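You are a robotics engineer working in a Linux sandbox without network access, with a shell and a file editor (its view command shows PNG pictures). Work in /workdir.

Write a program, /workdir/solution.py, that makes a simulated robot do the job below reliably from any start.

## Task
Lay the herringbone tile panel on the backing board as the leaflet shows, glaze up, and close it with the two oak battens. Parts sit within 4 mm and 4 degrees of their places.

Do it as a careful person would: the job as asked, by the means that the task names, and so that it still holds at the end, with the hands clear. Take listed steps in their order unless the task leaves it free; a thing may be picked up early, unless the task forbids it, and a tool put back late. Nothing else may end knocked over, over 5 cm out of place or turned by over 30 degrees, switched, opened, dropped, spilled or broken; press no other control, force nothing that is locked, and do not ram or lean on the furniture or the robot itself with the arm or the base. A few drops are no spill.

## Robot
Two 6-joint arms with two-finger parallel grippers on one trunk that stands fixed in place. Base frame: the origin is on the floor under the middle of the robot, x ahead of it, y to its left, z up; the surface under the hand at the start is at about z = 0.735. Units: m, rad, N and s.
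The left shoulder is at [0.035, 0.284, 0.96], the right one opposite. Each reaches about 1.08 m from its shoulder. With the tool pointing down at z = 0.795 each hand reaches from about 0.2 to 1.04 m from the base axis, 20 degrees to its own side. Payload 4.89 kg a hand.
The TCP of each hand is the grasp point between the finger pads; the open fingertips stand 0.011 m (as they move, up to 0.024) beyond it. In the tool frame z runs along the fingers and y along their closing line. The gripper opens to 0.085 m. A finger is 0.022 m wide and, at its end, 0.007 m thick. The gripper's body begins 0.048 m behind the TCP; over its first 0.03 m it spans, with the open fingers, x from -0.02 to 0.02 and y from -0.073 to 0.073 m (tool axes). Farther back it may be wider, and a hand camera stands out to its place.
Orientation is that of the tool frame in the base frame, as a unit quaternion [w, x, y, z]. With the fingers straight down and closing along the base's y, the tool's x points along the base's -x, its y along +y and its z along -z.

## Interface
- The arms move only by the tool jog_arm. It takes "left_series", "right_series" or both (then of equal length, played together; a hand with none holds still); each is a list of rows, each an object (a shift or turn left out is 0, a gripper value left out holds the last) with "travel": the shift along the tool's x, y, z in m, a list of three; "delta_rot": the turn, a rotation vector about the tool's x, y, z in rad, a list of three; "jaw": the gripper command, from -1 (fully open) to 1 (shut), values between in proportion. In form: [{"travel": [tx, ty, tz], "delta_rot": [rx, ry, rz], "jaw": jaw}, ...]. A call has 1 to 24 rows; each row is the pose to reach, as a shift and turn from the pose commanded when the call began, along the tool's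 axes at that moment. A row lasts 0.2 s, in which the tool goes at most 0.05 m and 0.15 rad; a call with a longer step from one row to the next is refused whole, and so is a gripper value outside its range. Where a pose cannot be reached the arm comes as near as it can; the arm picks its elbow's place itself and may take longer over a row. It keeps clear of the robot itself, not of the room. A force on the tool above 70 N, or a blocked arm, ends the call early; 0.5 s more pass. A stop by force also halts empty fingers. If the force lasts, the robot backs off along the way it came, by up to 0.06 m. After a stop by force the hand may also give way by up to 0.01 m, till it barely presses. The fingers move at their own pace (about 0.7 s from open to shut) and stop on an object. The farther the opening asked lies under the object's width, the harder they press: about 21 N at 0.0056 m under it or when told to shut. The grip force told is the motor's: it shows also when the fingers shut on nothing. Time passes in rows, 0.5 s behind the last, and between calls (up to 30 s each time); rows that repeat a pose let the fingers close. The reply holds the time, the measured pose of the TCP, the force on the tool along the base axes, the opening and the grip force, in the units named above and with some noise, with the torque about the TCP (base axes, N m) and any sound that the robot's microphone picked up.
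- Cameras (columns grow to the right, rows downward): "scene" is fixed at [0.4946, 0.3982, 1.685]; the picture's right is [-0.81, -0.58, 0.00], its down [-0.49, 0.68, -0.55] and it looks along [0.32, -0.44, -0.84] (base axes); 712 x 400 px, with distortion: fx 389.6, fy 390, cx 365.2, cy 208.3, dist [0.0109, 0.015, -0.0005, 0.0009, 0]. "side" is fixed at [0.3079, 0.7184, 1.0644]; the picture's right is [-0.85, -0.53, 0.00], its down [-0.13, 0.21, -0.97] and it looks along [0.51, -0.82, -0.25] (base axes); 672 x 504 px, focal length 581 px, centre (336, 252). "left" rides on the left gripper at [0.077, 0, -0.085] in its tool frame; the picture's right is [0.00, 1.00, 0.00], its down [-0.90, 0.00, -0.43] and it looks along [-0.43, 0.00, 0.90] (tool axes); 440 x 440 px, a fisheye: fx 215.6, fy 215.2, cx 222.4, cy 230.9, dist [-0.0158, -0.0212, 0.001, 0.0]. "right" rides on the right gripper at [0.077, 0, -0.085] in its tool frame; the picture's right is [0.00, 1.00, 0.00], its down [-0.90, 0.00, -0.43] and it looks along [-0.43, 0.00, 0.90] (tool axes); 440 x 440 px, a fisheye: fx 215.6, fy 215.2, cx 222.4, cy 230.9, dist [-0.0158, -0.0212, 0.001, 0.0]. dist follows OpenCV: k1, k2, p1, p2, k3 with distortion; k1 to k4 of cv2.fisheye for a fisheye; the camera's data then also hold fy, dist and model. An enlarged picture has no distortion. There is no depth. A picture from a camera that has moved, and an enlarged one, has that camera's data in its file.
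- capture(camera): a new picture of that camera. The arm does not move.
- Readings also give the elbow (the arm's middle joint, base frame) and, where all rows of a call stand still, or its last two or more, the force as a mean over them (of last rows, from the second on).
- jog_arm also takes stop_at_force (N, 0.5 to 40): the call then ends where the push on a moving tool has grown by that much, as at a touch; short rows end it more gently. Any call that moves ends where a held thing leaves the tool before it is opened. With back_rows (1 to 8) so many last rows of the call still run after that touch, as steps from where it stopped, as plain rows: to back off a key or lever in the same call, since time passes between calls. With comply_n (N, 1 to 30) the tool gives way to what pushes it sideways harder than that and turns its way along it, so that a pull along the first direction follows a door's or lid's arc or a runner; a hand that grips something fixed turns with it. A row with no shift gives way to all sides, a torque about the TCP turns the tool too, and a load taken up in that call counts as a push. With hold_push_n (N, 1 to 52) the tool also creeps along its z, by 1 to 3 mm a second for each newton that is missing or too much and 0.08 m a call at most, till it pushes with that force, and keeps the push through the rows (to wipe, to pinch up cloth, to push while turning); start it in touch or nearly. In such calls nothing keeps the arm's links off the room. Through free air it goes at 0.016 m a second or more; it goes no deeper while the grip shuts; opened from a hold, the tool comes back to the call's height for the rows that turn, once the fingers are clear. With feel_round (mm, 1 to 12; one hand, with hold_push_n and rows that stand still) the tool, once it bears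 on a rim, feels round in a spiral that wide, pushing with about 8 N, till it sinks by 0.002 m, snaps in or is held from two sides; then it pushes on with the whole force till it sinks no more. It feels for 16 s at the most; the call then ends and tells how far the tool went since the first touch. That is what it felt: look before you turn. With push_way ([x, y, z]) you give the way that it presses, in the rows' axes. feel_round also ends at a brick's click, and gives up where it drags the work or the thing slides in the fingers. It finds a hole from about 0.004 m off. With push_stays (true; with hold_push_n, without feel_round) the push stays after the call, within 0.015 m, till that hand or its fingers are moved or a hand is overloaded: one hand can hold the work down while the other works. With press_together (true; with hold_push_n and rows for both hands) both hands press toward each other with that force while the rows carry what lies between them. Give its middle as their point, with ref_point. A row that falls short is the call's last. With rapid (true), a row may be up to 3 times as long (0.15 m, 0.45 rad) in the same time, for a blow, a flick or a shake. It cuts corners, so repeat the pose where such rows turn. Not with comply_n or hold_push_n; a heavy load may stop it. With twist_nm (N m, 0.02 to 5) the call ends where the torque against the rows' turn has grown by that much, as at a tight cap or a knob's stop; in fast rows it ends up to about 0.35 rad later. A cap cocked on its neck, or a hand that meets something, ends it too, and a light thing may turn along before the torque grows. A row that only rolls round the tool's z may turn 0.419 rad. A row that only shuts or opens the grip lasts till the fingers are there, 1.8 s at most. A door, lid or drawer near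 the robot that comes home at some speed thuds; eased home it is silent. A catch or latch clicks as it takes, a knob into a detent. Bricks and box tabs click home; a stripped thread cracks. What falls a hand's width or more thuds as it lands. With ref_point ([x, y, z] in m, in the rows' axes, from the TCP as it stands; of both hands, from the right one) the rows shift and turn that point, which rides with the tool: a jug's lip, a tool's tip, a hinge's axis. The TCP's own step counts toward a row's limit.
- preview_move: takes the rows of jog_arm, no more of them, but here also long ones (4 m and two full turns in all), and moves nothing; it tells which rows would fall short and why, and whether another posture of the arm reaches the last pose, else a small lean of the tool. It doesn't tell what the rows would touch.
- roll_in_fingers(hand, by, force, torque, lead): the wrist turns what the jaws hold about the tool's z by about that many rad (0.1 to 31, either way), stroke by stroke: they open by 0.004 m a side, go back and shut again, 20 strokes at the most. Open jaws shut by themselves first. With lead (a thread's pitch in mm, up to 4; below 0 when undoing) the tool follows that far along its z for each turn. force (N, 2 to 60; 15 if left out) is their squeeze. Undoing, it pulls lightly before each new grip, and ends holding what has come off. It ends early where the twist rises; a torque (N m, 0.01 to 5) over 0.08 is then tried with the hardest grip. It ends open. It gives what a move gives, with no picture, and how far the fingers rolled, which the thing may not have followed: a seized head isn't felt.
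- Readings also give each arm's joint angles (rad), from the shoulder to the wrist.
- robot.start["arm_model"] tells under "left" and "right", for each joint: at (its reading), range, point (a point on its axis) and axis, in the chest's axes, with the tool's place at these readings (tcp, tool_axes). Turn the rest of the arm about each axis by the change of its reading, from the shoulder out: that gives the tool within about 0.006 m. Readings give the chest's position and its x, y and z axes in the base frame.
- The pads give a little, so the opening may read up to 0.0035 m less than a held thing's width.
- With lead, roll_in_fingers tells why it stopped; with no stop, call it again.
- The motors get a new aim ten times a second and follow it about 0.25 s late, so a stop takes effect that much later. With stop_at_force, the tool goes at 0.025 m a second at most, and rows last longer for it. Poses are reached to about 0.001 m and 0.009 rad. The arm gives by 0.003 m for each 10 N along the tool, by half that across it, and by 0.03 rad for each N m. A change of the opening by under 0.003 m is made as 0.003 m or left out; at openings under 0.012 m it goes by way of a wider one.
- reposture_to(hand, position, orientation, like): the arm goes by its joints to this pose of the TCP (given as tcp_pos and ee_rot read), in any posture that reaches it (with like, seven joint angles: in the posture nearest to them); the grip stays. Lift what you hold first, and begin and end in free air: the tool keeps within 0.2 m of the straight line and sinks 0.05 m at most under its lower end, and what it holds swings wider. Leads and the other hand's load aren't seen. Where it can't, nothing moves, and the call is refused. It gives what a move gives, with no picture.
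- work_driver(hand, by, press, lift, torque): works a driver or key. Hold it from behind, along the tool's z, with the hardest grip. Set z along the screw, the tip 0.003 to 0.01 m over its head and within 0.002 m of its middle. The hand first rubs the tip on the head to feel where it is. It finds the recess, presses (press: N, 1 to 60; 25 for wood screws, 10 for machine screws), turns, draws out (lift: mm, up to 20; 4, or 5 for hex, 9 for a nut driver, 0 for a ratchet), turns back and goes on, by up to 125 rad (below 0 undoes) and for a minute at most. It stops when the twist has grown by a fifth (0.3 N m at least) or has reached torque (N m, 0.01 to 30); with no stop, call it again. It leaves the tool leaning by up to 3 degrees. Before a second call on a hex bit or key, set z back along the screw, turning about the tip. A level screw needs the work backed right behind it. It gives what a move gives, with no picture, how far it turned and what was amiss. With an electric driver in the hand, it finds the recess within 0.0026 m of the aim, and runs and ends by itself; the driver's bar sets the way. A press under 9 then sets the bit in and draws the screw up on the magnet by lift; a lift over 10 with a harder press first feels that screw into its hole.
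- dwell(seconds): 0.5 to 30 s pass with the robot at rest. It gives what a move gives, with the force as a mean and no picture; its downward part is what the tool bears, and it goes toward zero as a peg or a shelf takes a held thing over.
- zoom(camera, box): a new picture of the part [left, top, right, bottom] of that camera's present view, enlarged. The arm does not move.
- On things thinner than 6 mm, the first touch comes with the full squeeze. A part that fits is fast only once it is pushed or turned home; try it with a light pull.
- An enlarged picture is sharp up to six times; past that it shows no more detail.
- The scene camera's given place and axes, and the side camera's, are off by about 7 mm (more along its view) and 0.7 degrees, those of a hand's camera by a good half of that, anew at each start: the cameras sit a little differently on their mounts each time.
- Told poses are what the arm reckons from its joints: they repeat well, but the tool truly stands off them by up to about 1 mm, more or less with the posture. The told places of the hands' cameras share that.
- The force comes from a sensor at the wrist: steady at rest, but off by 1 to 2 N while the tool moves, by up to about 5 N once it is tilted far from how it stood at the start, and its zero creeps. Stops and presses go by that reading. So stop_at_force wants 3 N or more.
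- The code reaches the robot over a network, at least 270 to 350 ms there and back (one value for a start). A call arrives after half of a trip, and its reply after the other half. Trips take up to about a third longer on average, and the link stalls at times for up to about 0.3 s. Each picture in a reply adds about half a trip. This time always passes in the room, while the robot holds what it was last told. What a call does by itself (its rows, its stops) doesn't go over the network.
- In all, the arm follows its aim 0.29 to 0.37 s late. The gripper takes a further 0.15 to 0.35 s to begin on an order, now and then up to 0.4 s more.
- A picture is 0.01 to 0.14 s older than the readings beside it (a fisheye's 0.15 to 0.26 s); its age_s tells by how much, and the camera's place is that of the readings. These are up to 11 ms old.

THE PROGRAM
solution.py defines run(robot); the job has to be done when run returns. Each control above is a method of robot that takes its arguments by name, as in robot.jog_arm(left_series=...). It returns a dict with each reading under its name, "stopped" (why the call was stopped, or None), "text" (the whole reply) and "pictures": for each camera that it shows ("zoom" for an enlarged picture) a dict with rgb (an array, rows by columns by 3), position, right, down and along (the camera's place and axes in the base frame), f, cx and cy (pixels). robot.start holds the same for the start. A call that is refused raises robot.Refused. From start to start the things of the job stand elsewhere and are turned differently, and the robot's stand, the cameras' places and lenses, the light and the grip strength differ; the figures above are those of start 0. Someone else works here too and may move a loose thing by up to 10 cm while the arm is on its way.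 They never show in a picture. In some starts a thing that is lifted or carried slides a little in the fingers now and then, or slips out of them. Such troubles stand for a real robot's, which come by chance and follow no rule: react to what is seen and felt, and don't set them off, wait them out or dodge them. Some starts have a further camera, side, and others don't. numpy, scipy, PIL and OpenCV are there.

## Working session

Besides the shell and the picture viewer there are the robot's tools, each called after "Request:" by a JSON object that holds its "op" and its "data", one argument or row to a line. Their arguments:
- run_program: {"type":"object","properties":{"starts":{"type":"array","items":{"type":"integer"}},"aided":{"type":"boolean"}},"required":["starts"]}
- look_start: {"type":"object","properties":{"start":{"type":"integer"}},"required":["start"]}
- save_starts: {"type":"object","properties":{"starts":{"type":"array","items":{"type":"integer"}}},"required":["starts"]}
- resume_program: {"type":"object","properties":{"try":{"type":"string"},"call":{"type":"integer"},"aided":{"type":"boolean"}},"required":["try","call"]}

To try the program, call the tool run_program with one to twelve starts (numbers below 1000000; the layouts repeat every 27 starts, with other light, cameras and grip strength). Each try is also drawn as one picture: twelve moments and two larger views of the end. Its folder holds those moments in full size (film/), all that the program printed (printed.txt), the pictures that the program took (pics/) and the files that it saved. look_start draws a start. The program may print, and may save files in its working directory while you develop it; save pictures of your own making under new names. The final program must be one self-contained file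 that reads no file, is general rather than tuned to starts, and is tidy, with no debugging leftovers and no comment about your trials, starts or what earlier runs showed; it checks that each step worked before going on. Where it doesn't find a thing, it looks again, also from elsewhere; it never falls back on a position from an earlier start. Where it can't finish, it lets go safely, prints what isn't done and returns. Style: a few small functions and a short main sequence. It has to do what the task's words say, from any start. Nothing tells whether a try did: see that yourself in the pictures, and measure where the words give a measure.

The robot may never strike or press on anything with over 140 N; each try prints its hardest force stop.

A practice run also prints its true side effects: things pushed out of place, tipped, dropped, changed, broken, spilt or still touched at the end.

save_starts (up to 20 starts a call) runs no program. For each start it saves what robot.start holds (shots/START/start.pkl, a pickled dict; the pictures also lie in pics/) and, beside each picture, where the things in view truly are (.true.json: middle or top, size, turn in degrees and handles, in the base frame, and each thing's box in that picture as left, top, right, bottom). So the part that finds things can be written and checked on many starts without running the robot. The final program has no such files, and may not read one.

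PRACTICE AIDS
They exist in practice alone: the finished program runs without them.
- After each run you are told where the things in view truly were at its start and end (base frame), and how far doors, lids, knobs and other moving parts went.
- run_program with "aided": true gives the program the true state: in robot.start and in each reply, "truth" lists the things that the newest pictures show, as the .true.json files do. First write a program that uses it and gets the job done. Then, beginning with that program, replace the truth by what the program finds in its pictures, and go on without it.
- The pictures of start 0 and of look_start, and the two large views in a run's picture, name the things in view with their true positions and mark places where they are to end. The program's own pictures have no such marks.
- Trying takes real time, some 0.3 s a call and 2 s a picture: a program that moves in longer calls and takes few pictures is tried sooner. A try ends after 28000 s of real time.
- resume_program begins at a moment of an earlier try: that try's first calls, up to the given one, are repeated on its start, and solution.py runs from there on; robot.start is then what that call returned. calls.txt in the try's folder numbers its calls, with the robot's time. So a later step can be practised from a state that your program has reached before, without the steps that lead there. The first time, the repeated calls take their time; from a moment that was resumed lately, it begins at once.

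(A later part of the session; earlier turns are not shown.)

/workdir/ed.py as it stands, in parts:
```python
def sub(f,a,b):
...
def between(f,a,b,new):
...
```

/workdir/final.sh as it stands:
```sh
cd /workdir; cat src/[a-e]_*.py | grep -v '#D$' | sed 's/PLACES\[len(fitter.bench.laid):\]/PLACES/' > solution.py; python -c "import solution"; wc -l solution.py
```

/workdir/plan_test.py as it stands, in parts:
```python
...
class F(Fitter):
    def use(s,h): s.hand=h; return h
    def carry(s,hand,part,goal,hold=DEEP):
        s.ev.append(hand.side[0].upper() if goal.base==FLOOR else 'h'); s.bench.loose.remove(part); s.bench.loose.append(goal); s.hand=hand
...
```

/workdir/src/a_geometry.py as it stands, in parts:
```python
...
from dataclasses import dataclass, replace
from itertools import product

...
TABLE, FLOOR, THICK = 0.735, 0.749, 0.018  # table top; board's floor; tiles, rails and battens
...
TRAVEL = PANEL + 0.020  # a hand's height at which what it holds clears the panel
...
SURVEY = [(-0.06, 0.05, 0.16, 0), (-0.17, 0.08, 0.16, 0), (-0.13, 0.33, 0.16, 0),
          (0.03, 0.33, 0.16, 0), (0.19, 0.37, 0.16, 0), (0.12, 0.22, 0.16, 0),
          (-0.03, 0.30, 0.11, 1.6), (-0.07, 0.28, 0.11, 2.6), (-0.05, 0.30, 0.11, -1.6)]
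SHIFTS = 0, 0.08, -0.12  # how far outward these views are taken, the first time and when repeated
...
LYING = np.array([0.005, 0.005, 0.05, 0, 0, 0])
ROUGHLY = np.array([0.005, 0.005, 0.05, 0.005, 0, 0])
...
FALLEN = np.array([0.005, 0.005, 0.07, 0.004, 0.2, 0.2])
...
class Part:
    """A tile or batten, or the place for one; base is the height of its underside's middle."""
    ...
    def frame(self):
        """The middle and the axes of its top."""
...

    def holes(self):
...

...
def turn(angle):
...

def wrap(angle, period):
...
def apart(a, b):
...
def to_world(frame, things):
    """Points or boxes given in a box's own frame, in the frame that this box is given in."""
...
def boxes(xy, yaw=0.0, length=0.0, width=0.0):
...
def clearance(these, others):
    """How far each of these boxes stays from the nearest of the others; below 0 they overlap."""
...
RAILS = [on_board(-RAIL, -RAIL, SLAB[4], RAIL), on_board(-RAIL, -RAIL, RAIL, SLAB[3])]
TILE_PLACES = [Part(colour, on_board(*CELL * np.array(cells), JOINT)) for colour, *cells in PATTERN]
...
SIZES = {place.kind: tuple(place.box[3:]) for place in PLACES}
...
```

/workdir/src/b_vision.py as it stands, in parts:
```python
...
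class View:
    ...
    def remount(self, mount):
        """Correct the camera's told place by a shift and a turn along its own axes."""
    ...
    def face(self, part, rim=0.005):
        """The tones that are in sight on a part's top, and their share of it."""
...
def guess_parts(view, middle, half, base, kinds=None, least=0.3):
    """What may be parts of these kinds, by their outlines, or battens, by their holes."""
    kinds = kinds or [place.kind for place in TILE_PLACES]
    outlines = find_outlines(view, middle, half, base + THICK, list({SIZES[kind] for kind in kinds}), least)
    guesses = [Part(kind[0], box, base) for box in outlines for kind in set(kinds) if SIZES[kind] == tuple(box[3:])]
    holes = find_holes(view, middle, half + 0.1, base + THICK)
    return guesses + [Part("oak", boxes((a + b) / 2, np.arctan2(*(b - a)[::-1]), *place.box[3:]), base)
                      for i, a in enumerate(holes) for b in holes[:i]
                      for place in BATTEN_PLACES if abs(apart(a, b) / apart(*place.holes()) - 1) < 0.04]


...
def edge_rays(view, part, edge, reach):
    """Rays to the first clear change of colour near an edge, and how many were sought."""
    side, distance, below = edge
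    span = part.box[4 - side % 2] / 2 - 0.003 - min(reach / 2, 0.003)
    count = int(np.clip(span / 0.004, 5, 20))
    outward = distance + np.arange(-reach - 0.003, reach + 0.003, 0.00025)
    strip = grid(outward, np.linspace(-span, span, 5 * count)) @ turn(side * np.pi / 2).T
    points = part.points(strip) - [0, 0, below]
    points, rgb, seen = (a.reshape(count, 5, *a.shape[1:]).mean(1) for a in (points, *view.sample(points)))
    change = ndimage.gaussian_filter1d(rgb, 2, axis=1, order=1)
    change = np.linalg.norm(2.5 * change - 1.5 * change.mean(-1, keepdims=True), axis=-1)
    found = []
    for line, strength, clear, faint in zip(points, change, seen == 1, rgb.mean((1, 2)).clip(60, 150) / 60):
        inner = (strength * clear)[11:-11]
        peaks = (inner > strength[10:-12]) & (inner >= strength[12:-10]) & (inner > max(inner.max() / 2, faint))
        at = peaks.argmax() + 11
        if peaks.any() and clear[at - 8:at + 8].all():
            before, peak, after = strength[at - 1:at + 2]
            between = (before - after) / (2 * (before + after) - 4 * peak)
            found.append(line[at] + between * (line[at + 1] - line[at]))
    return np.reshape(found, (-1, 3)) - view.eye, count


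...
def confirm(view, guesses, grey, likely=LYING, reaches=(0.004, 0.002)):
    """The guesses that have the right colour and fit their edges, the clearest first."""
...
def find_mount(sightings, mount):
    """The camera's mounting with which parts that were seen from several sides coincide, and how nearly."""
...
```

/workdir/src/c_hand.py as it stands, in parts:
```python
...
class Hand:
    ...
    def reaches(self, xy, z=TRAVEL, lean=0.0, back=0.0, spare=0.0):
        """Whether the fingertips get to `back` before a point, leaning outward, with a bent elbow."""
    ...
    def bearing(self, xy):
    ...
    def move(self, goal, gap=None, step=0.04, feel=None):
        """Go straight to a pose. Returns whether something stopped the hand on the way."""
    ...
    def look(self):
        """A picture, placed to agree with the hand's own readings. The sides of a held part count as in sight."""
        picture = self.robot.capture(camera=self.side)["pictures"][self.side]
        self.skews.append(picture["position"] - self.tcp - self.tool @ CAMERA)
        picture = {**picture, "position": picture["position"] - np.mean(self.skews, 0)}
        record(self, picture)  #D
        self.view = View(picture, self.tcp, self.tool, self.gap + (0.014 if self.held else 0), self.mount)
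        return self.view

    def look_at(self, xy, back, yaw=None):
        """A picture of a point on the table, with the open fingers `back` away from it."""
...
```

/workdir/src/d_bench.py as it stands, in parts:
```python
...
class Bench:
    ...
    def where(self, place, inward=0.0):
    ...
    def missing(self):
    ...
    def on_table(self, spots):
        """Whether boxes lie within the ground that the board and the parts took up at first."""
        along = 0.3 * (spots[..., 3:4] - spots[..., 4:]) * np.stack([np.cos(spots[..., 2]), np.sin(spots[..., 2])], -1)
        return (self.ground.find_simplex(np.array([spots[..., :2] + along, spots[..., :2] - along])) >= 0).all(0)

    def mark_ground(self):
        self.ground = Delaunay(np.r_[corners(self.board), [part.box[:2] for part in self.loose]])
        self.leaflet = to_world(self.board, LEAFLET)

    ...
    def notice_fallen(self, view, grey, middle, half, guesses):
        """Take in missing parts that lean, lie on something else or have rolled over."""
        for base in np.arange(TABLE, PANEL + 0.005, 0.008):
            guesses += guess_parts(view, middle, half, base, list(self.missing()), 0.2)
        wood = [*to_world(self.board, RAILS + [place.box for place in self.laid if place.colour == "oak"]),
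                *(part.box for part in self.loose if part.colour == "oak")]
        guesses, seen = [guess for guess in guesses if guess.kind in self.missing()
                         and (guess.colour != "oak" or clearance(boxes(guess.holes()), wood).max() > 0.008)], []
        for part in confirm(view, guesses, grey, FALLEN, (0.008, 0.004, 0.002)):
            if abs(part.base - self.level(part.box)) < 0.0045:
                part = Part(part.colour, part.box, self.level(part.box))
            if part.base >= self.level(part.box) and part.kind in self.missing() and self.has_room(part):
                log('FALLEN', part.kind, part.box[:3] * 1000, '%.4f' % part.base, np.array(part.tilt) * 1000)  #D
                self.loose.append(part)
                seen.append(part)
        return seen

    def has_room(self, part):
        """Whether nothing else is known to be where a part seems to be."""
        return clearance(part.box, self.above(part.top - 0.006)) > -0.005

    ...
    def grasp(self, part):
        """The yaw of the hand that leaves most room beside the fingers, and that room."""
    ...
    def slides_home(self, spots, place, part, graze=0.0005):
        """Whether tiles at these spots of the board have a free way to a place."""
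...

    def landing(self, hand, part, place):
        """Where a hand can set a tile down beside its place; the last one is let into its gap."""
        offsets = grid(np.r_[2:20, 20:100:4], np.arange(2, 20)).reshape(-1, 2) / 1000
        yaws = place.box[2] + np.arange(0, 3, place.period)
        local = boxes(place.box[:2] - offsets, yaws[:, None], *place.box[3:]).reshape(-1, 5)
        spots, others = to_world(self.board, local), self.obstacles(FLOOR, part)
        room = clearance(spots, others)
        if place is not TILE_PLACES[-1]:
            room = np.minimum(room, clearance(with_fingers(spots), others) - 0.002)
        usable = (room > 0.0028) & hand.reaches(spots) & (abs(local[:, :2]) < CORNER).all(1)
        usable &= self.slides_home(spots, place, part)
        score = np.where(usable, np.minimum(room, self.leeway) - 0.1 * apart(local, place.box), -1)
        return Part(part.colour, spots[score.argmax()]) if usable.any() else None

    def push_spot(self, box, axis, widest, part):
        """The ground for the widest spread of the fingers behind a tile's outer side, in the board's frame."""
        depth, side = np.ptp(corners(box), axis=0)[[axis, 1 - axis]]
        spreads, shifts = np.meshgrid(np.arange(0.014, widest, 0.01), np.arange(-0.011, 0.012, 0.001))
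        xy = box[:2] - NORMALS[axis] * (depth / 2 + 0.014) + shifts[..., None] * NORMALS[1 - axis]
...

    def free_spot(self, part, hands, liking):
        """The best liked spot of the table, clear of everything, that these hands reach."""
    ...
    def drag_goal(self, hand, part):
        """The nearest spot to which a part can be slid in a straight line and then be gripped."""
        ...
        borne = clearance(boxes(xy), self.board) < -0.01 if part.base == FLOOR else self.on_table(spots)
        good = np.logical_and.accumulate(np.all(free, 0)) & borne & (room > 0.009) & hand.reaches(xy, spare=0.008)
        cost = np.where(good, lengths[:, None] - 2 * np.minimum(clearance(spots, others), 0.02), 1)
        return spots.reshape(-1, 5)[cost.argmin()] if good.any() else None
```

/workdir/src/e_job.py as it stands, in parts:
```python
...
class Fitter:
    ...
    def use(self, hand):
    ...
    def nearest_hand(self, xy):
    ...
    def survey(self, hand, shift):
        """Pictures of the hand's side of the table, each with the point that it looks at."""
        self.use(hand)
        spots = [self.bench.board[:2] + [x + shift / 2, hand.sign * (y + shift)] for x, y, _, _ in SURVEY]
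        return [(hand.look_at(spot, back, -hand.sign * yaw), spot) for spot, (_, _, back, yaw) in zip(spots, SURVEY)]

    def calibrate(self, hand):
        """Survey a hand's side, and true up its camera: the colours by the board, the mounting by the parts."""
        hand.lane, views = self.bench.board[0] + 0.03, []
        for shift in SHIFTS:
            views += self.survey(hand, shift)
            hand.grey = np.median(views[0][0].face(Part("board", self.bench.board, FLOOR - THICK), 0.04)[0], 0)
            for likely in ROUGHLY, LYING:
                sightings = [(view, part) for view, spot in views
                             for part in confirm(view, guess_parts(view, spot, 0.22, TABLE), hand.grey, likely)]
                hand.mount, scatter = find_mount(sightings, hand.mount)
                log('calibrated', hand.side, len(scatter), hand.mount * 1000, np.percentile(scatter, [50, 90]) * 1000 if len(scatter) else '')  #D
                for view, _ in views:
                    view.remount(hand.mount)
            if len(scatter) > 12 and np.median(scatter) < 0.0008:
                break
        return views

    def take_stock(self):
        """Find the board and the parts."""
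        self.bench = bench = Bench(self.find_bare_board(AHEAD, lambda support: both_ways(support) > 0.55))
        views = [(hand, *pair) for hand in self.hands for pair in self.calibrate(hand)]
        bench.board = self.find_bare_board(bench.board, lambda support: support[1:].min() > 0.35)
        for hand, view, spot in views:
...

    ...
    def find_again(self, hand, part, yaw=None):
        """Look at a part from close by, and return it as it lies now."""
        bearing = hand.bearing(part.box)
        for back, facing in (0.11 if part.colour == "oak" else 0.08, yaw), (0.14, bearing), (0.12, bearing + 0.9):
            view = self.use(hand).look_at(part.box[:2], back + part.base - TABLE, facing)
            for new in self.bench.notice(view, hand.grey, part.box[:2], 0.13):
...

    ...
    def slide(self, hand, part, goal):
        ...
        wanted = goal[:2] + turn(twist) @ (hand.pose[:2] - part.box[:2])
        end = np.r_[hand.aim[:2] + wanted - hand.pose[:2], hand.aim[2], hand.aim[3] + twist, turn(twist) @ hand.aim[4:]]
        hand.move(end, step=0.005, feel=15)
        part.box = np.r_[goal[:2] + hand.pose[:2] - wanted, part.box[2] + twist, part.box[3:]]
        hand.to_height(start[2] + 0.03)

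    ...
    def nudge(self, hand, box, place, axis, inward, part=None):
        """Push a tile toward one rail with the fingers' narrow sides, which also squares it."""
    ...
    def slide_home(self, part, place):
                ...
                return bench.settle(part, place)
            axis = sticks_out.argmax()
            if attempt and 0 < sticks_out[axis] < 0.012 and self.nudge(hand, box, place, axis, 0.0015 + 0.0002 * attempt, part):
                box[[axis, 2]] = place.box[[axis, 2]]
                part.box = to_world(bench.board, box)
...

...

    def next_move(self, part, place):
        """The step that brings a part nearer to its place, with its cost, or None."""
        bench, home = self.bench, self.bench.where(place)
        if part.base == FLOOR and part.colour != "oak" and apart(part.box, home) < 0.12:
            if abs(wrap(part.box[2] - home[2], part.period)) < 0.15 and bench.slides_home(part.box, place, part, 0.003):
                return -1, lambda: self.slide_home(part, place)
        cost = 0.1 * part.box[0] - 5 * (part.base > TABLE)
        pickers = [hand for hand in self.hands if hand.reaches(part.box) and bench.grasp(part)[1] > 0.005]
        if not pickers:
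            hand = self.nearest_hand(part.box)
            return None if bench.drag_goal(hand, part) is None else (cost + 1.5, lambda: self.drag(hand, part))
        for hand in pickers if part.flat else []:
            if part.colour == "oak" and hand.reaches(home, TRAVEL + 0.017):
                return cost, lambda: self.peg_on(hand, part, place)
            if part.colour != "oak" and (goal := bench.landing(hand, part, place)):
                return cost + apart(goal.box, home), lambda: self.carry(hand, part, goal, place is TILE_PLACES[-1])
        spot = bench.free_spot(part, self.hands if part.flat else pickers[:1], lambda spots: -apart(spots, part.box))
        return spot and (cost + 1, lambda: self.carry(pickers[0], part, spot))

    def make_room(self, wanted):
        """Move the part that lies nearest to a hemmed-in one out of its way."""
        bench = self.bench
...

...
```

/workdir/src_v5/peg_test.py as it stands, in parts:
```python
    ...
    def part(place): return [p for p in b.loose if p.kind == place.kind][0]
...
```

```bash
cd /workdir; python - <<'EOF'
from ed import *
sub('b_vision.py','''    guesses = [Part(kind[0], box, base) for box in outlines for kind in set(kinds) if SIZES[kind] == tuple(box[3:])]
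''','''    guesses = [Part(kind[0], box, base) for box in outlines
               for kind in sorted(set(kinds)) if SIZES[kind] == tuple(box[3:])]
''')
sub('b_vision.py','''        peaks = (inner > strength[10:-12]) & (inner >= strength[12:-10]) & (inner > max(inner.max() / 2, faint))
''','''        peaks = (inner > strength[10:-12]) & (inner >= strength[12:-10])
        peaks &= inner > max(inner.max() / 2, faint)
''')
sub('c_hand.py','''        """A picture, placed to agree with the hand's own readings. The sides of a held part count as in sight."""
''','''        """A picture, placed to agree with the hand's readings. A held part's sides count as in sight."""
''')
between('d_bench.py','        along = 0.3 *','    def mark_ground','''        ways = np.stack([np.cos(spots[..., 2]), np.sin(spots[..., 2])], -1)
        along = 0.3 * (spots[..., 3:4] - spots[..., 4:]) * ways
        ends = np.array([spots[..., :2] + along, spots[..., :2] - along])
        return (self.ground.find_simplex(ends) >= 0).all(0)

''')
between('d_bench.py','        wood = [*to_world','        for part in confirm(view, guesses, grey, FALLEN','''        guesses = [guess for guess in guesses if guess.kind in self.missing() and not self.known_wood(guess)]
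        seen = []
''')
sub('d_bench.py','''    def has_room(self''','''    def known_wood(self, part):
        """Whether what looks like a batten is only a stretch of a rail or of another batten."""
        wood = [*to_world(self.board, RAILS + [place.box for place in self.laid if place.colour == "oak"]),
                *(other.box for other in self.loose if other.colour == "oak")]
        return part.colour == "oak" and clearance(boxes(part.holes()), wood).max() < 0.008

    def has_room(self''')
sub('d_bench.py','''"""The ground for the widest spread of the fingers behind a tile's outer side, in the board's frame."""''','''"""Where the fingers, spread as wide as may be, fit behind a tile; both in the board's frame."""''')
sub('d_bench.py','''        good = np.logical_and.accumulate(np.all(free, 0)) & borne & (room > 0.009) & hand.reaches(xy, spare=0.008)
''','''        free_all_the_way = np.logical_and.accumulate(np.all(free, 0))
        good = free_all_the_way & borne & (room > 0.009) & hand.reaches(xy, spare=0.008)
''')
between('e_job.py','''        self.use(hand)
        spots = [self.bench.board''','    def take_stock','''        self.use(hand)
        views = []
        for ahead, beside, back, yaw in SURVEY:
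            spot = self.bench.board[:2] + [ahead + shift / 2, hand.sign * (beside + shift)]
            views.append((hand.look_at(spot, back, -hand.sign * yaw), spot))
        return views

    def calibrate(self, hand):
        """Survey a hand's side, and true up its camera's colours by the board, its mounting by the parts."""
        floor, views = Part("board", self.bench.board, FLOOR - THICK), []
        hand.lane = floor.box[0] + 0.03
        for shift in SHIFTS:
            views += self.survey(hand, shift)
            hand.grey = np.median(views[0][0].face(floor, 0.04)[0], 0)
            for likely in ROUGHLY, LYING:
                sightings = [(view, part) for view, spot in views for part in
                             confirm(view, guess_parts(view, spot, 0.22, TABLE), hand.grey, likely)]
                hand.mount, scatter = find_mount(sightings, hand.mount)
                log('calibrated', hand.side, len(scatter), hand.mount * 1000, np.percentile(scatter, [50, 90]) * 1000 if len(scatter) else '')  #D
                for view, _ in views:
                    view.remount(hand.mount)
            if len(scatter) > 12 and np.median(scatter) < 0.0008:
                break
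        return views

''')
sub('e_job.py','''        bearing = hand.bearing(part.box)
        for back, facing in (0.11 if part.colour == "oak" else 0.08, yaw), (0.14, bearing), (0.12, bearing + 0.9):
''','''        bearing, close = hand.bearing(part.box), 0.11 if part.colour == "oak" else 0.08
        for back, facing in (close, yaw), (0.14, bearing), (0.12, bearing + 0.9):
''')
sub('e_job.py','''        end = np.r_[hand.aim[:2] + wanted - hand.pose[:2], hand.aim[2], hand.aim[3] + twist, turn(twist) @ hand.aim[4:]]
        hand.move(end, step=0.005, feel=15)
''','''        end = hand.aim[:4] + np.r_[wanted - hand.pose[:2], 0, twist]
        hand.move(np.r_[end, turn(twist) @ hand.aim[4:]], step=0.005, feel=15)
''')
sub('e_job.py','''            axis = sticks_out.argmax()
            if attempt and 0 < sticks_out[axis] < 0.012 and self.nudge(hand, box, place, axis, 0.0015 + 0.0002 * attempt, part):
''','''            axis, inward = sticks_out.argmax(), 0.0015 + 0.0002 * attempt
            if attempt and 0 < sticks_out[axis] < 0.012 and self.nudge(hand, box, place, axis, inward, part):
''')
between('e_job.py','    def next_move','    def make_room','''    def next_move(self, part, place):
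        """The step that brings a part nearer to its place, with its cost, or None."""
        bench, home = self.bench, self.bench.where(place)
        if bench.lies_beside(part, place):
            return -1, partial(self.slide_home, part, place)
        cost = 0.1 * part.box[0] - 5 * (part.base > TABLE)
        pickers = [hand for hand in self.hands if hand.reaches(part.box) and bench.grasp(part)[1] > 0.005]
        if not pickers:
            hand = self.nearest_hand(part.box)
            return None if bench.drag_goal(hand, part) is None else (cost + 1.5, partial(self.drag, hand, part))
        for hand in pickers if part.flat else []:
            if part.colour == "oak" and hand.reaches(home, TRAVEL + 0.017):
                return cost, partial(self.peg_on, hand, part, place)
            if part.colour != "oak" and (goal := bench.landing(hand, part, place)):
                last = place is TILE_PLACES[-1]
                return cost + apart(goal.box, home), partial(self.carry, hand, part, goal, from_above=last)
        takers = self.hands if part.flat else pickers[:1]
        spot = bench.free_spot(part, takers, lambda spots: -apart(spots, part.box))
        return spot and (cost + 1, partial(self.carry, pickers[0], part, spot))

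''')
sub('d_bench.py','''    def landing(self''','''    def lies_beside(self, part, place):
        """Whether a tile lies on the board so that it only has to be slid into a place."""
        home = self.where(place)
        near = apart(part.box, home) < 0.12 and abs(wrap(part.box[2] - home[2], part.period)) < 0.15
        tile_on_board = part.base == FLOOR and part.colour != "oak"
        return tile_on_board and near and self.slides_home(part.box, place, part, 0.003)

    def landing(self''')
sub('a_geometry.py','from itertools','from functools import partial\nfrom itertools')
sub('e_job.py','''            return None if bench.drag_goal(hand, part) is None else (cost + 1.5, partial(self.drag, hand, part))
''','''            can_drag = bench.drag_goal(hand, part) is not None
            return (cost + 1.5, partial(self.drag, hand, part)) if can_drag else None
''')
EOF
sed -i 's/def carry(s,hand,part,goal,hold=DEEP)/def carry(s,hand,part,goal,from_above=False)/' plan_test.py; python plan_test.py 0 | cut -c1-120 > v/p2.txt; diff <(cut -d' ' -f1-3,5- v/p.txt | sed 's/[0-9]s //') <(cut -d' ' -f1-3,5- v/p2.txt| sed 's/[0-9]s //') && echo same plan; sh final.sh; awk 'length>110' solution.py; sed -n '/^class Fitter/,$p' solution.py
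```

```text
same plan
1215 solution.py
class Fitter:
    """The robot at its bench."""

    def __init__(self, robot):
        self.hands = [Hand(robot, "right"), Hand(robot, "left")]
        self.hand, self.bench = self.hands[0], None

    def use(self, hand):
        for other in self.hands:
            if other is not hand:
                other.park()
        self.hand = hand
        return hand

    def nearest_hand(self, xy):
        return min(self.hands, key=lambda hand: apart(hand.base, xy))

    # looking

    def board_views(self, near):
        """Pictures of where the board should be, each with the point that it looks at, until one will do."""
        for shift in (0, 0), (-0.04, -0.14), (-0.02, 0.14), (0.04, -0.04), (-0.11, 0.04):
            middle = near[:2] + shift
            hand = self.use(self.hand if self.hand.reaches(middle, lean=0.4) else self.nearest_hand(middle))
            yield hand.look_at(middle, 0.18, 0), middle
        raise Stuck("the backing board was not found")

    def find_bare_board(self, near, shows):
        for view, middle in self.board_views(near):
            board, support = find_board(view, middle, [])
            if shows(support):
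                return fit_board(view, board)[0]

    def check_board(self):
        """Take in where the board lies now."""
        bench = self.bench
        for view, middle in self.board_views(bench.board):
            board, support = fit_board(view, bench.board)
            if support[:2].min() < 0.35 and both_ways(support) < 0.6:
                board, support = find_board(view, middle, bench.laid)
                if max(support[:2].min(), support[1:].min()) < 0.35 or support.mean() < 0.6:
                    continue
            bench.board = board
            return

    def survey(self, hand, shift):
        """Pictures of the hand's side of the table, each with the point that it looks at."""
        self.use(hand)
        views = []
        for ahead, beside, back, yaw in SURVEY:
            spot = self.bench.board[:2] + [ahead + shift / 2, hand.sign * (beside + shift)]
            views.append((hand.look_at(spot, back, -hand.sign * yaw), spot))
        return views

    def calibrate(self, hand):
        """Survey a hand's side, and true up its camera's colours by the board, its mounting by the parts."""
        floor, views = Part("board", self.bench.board, FLOOR - THICK), []
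        hand.lane = floor.box[0] + 0.03
        for shift in SHIFTS:
            views += self.survey(hand, shift)
            hand.grey = np.median(views[0][0].face(floor, 0.04)[0], 0)
            for likely in ROUGHLY, LYING:
                sightings = [(view, part) for view, spot in views for part in
                             confirm(view, guess_parts(view, spot, 0.22, TABLE), hand.grey, likely)]
                hand.mount, scatter = find_mount(sightings, hand.mount)
                for view, _ in views:
                    view.remount(hand.mount)
            if len(scatter) > 12 and np.median(scatter) < 0.0008:
                break
        return views

    def take_stock(self):
        """Find the board and the parts."""
        self.bench = bench = Bench(self.find_bare_board(AHEAD, lambda support: both_ways(support) > 0.55))
        views = [(hand, *pair) for hand in self.hands for pair in self.calibrate(hand)]
        bench.board = self.find_bare_board(bench.board, lambda support: support[1:].min() > 0.35)
        for hand, view, spot in views:
            bench.notice(view, hand.grey, spot, 0.22)
        if not bench.loose:
            raise Stuck("no parts were found")
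        bench.mark_ground()

    def search(self, kind, shift):
        """Look over the board and the table until a part of this kind is seen."""
        for hand in sorted(self.hands, key=lambda hand: hand is not self.hand):
            for view, spot in self.survey(hand, shift):
                self.bench.notice(view, hand.grey, spot, 0.22)
            if any(part.kind == kind for part in self.bench.loose):
                return

    def find_again(self, hand, part, yaw=None):
        """Look at a part from close by, and return it as it lies now."""
        bearing, close = hand.bearing(part.box), 0.11 if part.colour == "oak" else 0.08
        for back, facing in (close, yaw), (0.14, bearing), (0.12, bearing + 0.9):
            view = self.use(hand).look_at(part.box[:2], back + part.base - TABLE, facing)
            for new in self.bench.notice(view, hand.grey, part.box[:2], 0.13):
                turned = abs(wrap(new.box[2] - part.box[2], part.period))
                if new.kind == part.kind and apart(new.box, part.box) < 0.01 and turned < 0.2:
                    return new
        self.bench.forget(part)
        raise Mishap("the part is not where it was")

    def measure(self, hand, part, place):
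        """The box of a tile near its place, in the board's frame."""
        bench = self.bench
        starts = list(product((0, 0.006, -0.006), (0, 0.005, -0.005), (0, 0.08, -0.08)))
        for back, yaw in (0.11, 0), (0.15, 0.7), (0.15, -0.7):
            view = hand.look_at(part.box[:2], back, hand.bearing(part.box) + yaw)
            board, board_support = fit_board(view, bench.board, RESTING, (0.005, 0.002))
            seen, support = track(view, part, hand.grey, starts)
            local = to_local(board, seen.box)
            outer = (NORMALS @ turn(local[2]).T).sum(1) < 0
            if both_ways(board_support) > 0.45 and support[outer].min() > 0.55:
                bench.board, part.box = board, seen.box
                local[2] = place.box[2] + wrap(local[2] - place.box[2], place.period)
                return local
        bench.forget(part)
        raise Mishap("the tile or the board is not where it should be")

    def inspect(self):
        """Look the closed panel over; what does not show in its place does not count as laid."""
        bench, hand, shown = self.bench, self.hand, []
        for shift, yaw in (0, 0), (0.07, 0.5), (-0.07, -0.5):
            view = hand.look_at(bench.board[:2] + [0, shift], 0.14, yaw)
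            shown += [place for place in bench.laid
                      if place.colour in colours_of(view, replace(place, box=bench.where(place)), hand.grey)]
            if all(place in shown for place in PLACES):
                return
        bench.laid = shown
        raise Stuck("the panel does not look like the leaflet")

    def in_hand(self, hand, view):
        """The held tile as a picture shows it, in the hand's frame, or None."""
        part = hand.as_gripped()
        seen, support = fit(view, part, HELD, (0.01, 0.004, 0.002), outline(part)[1:])
        local = replace(seen, box=to_local(part.box, seen.box), base=seen.base - hand.pose[2])
        return local if support[1] > 0.5 else None

    # handling

    def grip(self, hand, part, hold):
        """Grip a part by its sides, with the fingertips `hold` above its underside."""
        part = self.find_again(hand, part, self.bench.grasp(part)[0])
        yaw, room = self.bench.grasp(part)
        if room < 0.0035:
            raise Mishap("there is no room for the fingers")
        above = hand.stance(part.box, max(TRAVEL, part.top + 0.015), hand.yaw_near(yaw))
        hand.travel(above, part.box[4] + np.clip(room - 0.003, 0.005, 0.016))
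        z = part.base + (hold if part.flat else SHALLOW)
        hand.lower(z, z + 0.003)
        hand.hold = hand.pose[2] - part.base
        if hand.hold > SHALLOW + (0.002 if part.flat else 0.006):
            raise Mishap("the fingers met something")
        hand.grip(0)
        self.bench.forget(part)
        if abs(hand.gap - part.box[4] + 0.001) > 0.003:
            hand.let_go()
            raise Mishap("the fingers did not get the part")
        hand.held = part

    def line_up(self, hand, goal):
        """Bring the held part over a goal by sight. Returns how far it hangs below the fingertips."""
        hand.bring(goal.box)
        if hand.held.colour == "oak":
            return hand.hold + 0.004
        view = hand.look()
        held, box = self.in_hand(hand, view), goal.box
        if held is None and goal.base == TABLE:
            return hand.hold + 0.008
        if held is None:
            raise Mishap("the part has shifted in the fingers")
        if goal.base == FLOOR:
            box = to_world(fit_board(view, self.bench.board)[0], to_local(self.bench.board, box))
        hand.bring(box, held.box[0])
        return abs(held.tilt[0]) * held.box[3] / 2 - held.base

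    def release(self, hand, goal):
        hand.let_go()
        self.bench.loose.append(goal)
        hand.rise()

    def put(self, hand, goal, from_above=False):
        """Set the held part down, or, where fingers have no room, let it go with them above the panel."""
        for _ in range(3):
            hand.lift()
            down = goal.base + self.line_up(hand, goal)
            if hand.lower(*((PANEL + 0.001, PANEL + 0.004) if from_above else (down - 0.005, down + 0.007))):
                return self.release(hand, goal)
        self.bench.shun(goal)
        raise Mishap("the part does not go down")

    def carry(self, hand, part, goal, from_above=False):
        self.grip(hand, part, SHALLOW if from_above else DEEP)
        self.put(hand, goal, from_above)

    def spot_nearby(self, hand, margin=0.0):
        """A free spot for the held part, with a margin on both of its sides."""
        wide = replace(hand.held, box=hand.held.box + [0, 0, 0, 0, 2 * margin])
        spot = self.bench.free_spot(wide, [hand], lambda spots: -apart(spots, hand.pose))
        if spot is None:
            raise Stuck("there is no room to put a part down")
        return replace(spot, box=np.r_[spot.box[:3], hand.held.box[3:]])

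    def roll_over(self, hand):
        """Tip the held batten over one edge, so that it drops onto its next side."""
        spot = self.spot_nearby(hand, 0.1)
        hand.lift()
        hand.bring(spot.box)
        ahead = turn(spot.box[2])[:, 1]
        ahead *= np.sign(ahead @ (spot.box[:2] - hand.base))
        hand.travel(np.r_[hand.aim[:4], 0.95 * ahead[1], -0.95 * ahead[0]])
        if not hand.lower(TABLE + 0.008, TABLE + 0.02):
            self.bench.shun(spot)
            raise Mishap("the batten does not go down")
        hand.let_go()
        hand.move(hand.aim - np.r_[0.06 * hand.tool[:, 2], 0, 0, 0], step=0.005)
        self.bench.notice(hand.look_at(spot.box[:2], 0.13, hand.aim[3]), hand.grey, spot.box[:2], 0.13)

    def slide(self, hand, part, goal):
        """Press the shut fingers on a part and take it along to a goal."""
        lean = max(hand.least_lean(box, part.top) for box in (part.box, goal))
        twist = np.clip(wrap(goal[2] - part.box[2], part.period), -0.3, 0.3)
        start = hand.stance(part.box, part.top, lean=lean)
        if lean:
            start[:3] += 0.011 * np.r_[np.cos(lean) * turn(start[3])[:, 0], np.sin(lean)]
        hand.travel(start + [0, 0, 0.018, 0, 0, 0], 0)
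        if not hand.lower(start[2] - 0.008, start[2] + 0.006) or hand.pose[2] < start[2] - 0.006:
            self.bench.forget(part)
            raise Mishap("the fingers did not find the part's top")
        hand.to_height(hand.aim[2] - 0.0025)
        wanted = goal[:2] + turn(twist) @ (hand.pose[:2] - part.box[:2])
        end = hand.aim[:4] + np.r_[wanted - hand.pose[:2], 0, twist]
        hand.move(np.r_[end, turn(twist) @ hand.aim[4:]], step=0.005, feel=15)
        part.box = np.r_[goal[:2] + hand.pose[:2] - wanted, part.box[2] + twist, part.box[3:]]
        hand.to_height(start[2] + 0.03)

    def drag(self, hand, part):
        """Slide a part that is out of reach or hemmed in to where it can be gripped."""
        part = self.find_again(hand, part)
        goal = self.bench.drag_goal(hand, part)
        if goal is not None:
            self.slide(hand, part, goal)
            self.bench.notice(hand.look_at(part.box[:2], 0.1), hand.grey, part.box[:2], 0.13)

    def nudge(self, hand, box, place, axis, inward, part=None):
        """Push a tile toward one rail with the fingers' narrow sides, which also squares it."""
        bench, z = self.bench, FLOOR + 0.008
        face = place.box[:2].copy()
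        face[axis] = corners(place.box)[:, axis].min()
        lean = hand.least_lean(to_world(bench.board, face), z)
        spot = bench.push_spot(box, axis, min(0.065, 0.008 / max(lean, 0.01)), part)
        if spot is None:
            return False
        start, way = to_world(bench.board, spot), np.r_[turn(bench.board[2])[:, axis], np.zeros(4)]
        stroke = face[axis] + inward - spot[axis] - spot[3] / 2
        yaw = hand.bearing(start) + wrap(start[2] - hand.bearing(start), np.pi)
        hand.travel(hand.stance(start, TRAVEL, yaw, lean), spot[4] - 0.014)
        if not hand.lower(z, z + 0.003):
            return False
        hand.move(hand.aim + stroke * way, step=0.001, feel=5 + 0.4 * len(bench.laid))
        hand.move(hand.aim - 0.003 * way)
        return True

    def slide_home(self, part, place):
        """Bring a tile into its place and a little toward the rails, which leaves room for what follows."""
        bench, home = self.bench, self.bench.where(place)
        for attempt in range(7):
            hand = self.use(self.hand if self.hand.reaches(home, lean=0.3) else self.nearest_hand(home))
            box = self.measure(hand, part, place)
            sticks_out = (corners(place.box) - corners(box)).max(0) - 0.0005 - 0.00015 * attempt
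            near = apart(box, place.box) < 0.0034 + 0.0001 * attempt and abs(box[2] - place.box[2]) < 0.04
            if near and sticks_out.max() < 0:
                return bench.settle(part, place)
            axis, inward = sticks_out.argmax(), 0.0015 + 0.0002 * attempt
            if attempt and 0 < sticks_out[axis] < 0.012 and self.nudge(hand, box, place, axis, inward, part):
                box[[axis, 2]] = place.box[[axis, 2]]
                part.box = to_world(bench.board, box)
            else:
                self.slide(hand, part, bench.where(place, -0.003 if sticks_out[axis] > 0.025 else 0.002))
        raise Mishap("the tile does not slide home")

    def find_pegs(self, hand, place):
        """Lower the batten that was just gripped at spots round its place until it goes onto its pegs."""
        along = to_local(hand.as_gripped().box, hand.held.box)[0]
        shifts = grid(*[np.arange(-2, 3) * 0.0015] * 2).reshape(-1, 2)
        clear_of_rails = place.box - [JOINT / 2, JOINT, 0, 0, 0]
        hand.lift()
        for shift in shifts[np.argsort(np.hypot(*shifts.T))][:21]:
            hand.bring(to_world(self.bench.board, clear_of_rails + np.r_[shift, 0, 0, 0]), along)
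            if hand.lower(PANEL + 0.001, PANEL + hand.hold - 0.0046, 8):
                return True
            hand.lift()
        return False

    def sweep(self, hand, spot):
        """Move a batten's raised end to and fro between the open fingers, so that it drops onto its peg."""
        hand.travel(hand.stance(spot, TRAVEL + 0.008, hand.aim[3]), RAIL + 0.01)
        if hand.lower(PANEL + 0.003, PANEL + 0.005):
            middle, across = hand.aim, np.r_[turn(hand.aim[3])[:, 1], np.zeros(4)]
            for way in 1, -1, 1, 0:
                hand.move(middle + way * 0.0085 * across, step=0.001, feel=8)

    def press_home(self, hand, batten):
        """Press on a batten beside each of its pegs until it lies level with the tiles."""
        spots = 0.75 * batten.holes() + 0.25 * batten.box[:2]
        for force in 4, 4, 12, 25:
            heights = []
            for spot in spots:
                hand.rise(TRAVEL + 0.005)
                hand.travel(hand.stance(spot, TRAVEL + 0.005, hand.aim[3]), 0)
                hand.lower(PANEL - 0.006, PANEL + 0.002, force)
                heights.append(hand.pose[2] - PANEL)
            if np.abs(heights).max() < 0.002:
                return
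            if max(heights) > 0.008:
                self.sweep(hand, spots[np.argmax(heights)])
        self.bench.forget(batten)
        raise Mishap("the batten does not sit on its pegs")

    def peg_on(self, hand, part, place):
        """Fit a batten. If it won't go on, the tiles along it are pushed in."""
        bench = self.bench
        self.check_board()
        self.grip(hand, part, SHALLOW)
        if not shows_hole(hand.view, hand.held):
            return self.roll_over(hand)
        if not shows_hole(hand.look(), hand.held):
            hand.let_go()
            raise Mishap("the batten moved before it was gripped")
        if not self.find_pegs(hand, place):
            self.put(hand, self.spot_nearby(hand))
            for tile in TILE_PLACES:
                if clearance(tile.box, place.box) < 0.002:
                    axis = int(place is BATTEN_PLACES[0])
                    self.nudge(hand, tile.box - np.r_[0.004 * NORMALS[axis], 0, 0, 0], tile, axis, 0.0015)
            raise Mishap("the batten does not go onto its pegs")
        batten = Part("oak", bench.where(place))
        self.release(hand, batten)
        self.press_home(hand, batten)
        bench.settle(batten, place)

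    # deciding

    def next_move(self, part, place):
        """The step that brings a part nearer to its place, with its cost, or None."""
        bench, home = self.bench, self.bench.where(place)
        if bench.lies_beside(part, place):
            return -1, partial(self.slide_home, part, place)
        cost = 0.1 * part.box[0] - 5 * (part.base > TABLE)
        pickers = [hand for hand in self.hands if hand.reaches(part.box) and bench.grasp(part)[1] > 0.005]
        if not pickers:
            hand = self.nearest_hand(part.box)
            can_drag = bench.drag_goal(hand, part) is not None
            return (cost + 1.5, partial(self.drag, hand, part)) if can_drag else None
        for hand in pickers if part.flat else []:
            if part.colour == "oak" and hand.reaches(home, TRAVEL + 0.017):
                return cost, partial(self.peg_on, hand, part, place)
            if part.colour != "oak" and (goal := bench.landing(hand, part, place)):
                last = place is TILE_PLACES[-1]
                return cost + apart(goal.box, home), partial(self.carry, hand, part, goal, from_above=last)
        takers = self.hands if part.flat else pickers[:1]
        spot = bench.free_spot(part, takers, lambda spots: -apart(spots, part.box))
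        return spot and (cost + 1, partial(self.carry, pickers[0], part, spot))

    def make_room(self, wanted):
        """Move the part that lies nearest to a hemmed-in one out of its way."""
        bench = self.bench
        before = boxes(0.95 * wanted.box[:2] + 0.05 * self.nearest_hand(wanted.box).base)
        others = [part for part in bench.loose if part is not wanted]
        for part in sorted(others, key=lambda part: clearance(before, part.box)):
            hand = self.nearest_hand(part.box)
            if hand.reaches(part.box) and bench.grasp(part)[1] > 0.005:
                spot = bench.free_spot(part, [hand], lambda spots: np.minimum(apart(spots, wanted.box), 0.4))
                if spot and apart(spot.box, part.box) > 0.05:
                    return self.carry(hand, part, spot)
            elif bench.drag_goal(hand, part) is not None:
                return self.drag(hand, part)
        raise Stuck("no way was found to fetch a part")

    def recover(self):
        """After a mishap, put down what is held and look again at the board and at where it happened."""
        hand, bench, spot = self.hand, self.bench, self.hand.pose[:2]
        if hand.held:
            self.put(hand, self.spot_nearby(hand))
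        hand.rise(TRAVEL + 0.02)
        if clearance(boxes(spot), bench.board) < 0.1:
            self.check_board()
        for yaw in 0, 1.2, -1.2:
            view = self.use(hand).look_at(spot, 0.15, hand.bearing(spot) + yaw)
            bench.notice(view, hand.grey, spot, 0.16)
            if not bench.missing():
                break

    def lay(self, place):
        """Work on one place until its part sits in it."""
        bench, shifts, upset = self.bench, list(SHIFTS), False
        for _ in range(30):
            try:
                if upset:
                    self.recover()
                upset, parts = False, [part for part in bench.loose if part.kind == place.kind]
                moves = [move for part in parts if (move := self.next_move(part, place))]
                if moves:
                    min(moves, key=lambda move: move[0])[1]()
                elif parts:
                    self.make_room(min(parts, key=lambda part: part.box[0]))
                elif shifts:
                    self.search(place.kind, shifts.pop(0))
                else:
                    raise Stuck("a part was not found")
            except Mishap as mishap:
                upset = True
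            if place in bench.laid:
                return
        raise Stuck("a part could not be brought to its place")

    def stand_back(self):
        """Set down whatever is still held and take both hands clear."""
        hand = self.hand
        if hand.held:
            hand.held = None
            hand.lower(TABLE + DEEP, PANEL + THICK)
            hand.let_go()
        with suppress(Mishap):
            hand.park()


def run(robot):
    fitter = Fitter(robot)
    try:
        fitter.take_stock()
        for place in PLACES:
            fitter.lay(place)
        fitter.inspect()
    except (Stuck, Mishap, robot.Refused) as reason:
        left = [place for place in PLACES if not fitter.bench or place not in fitter.bench.laid]
        print(f"Not done, as {reason}. Still to lay:", ", ".join("%s %d cm" % place.kind for place in left))
    fitter.stand_back()
```

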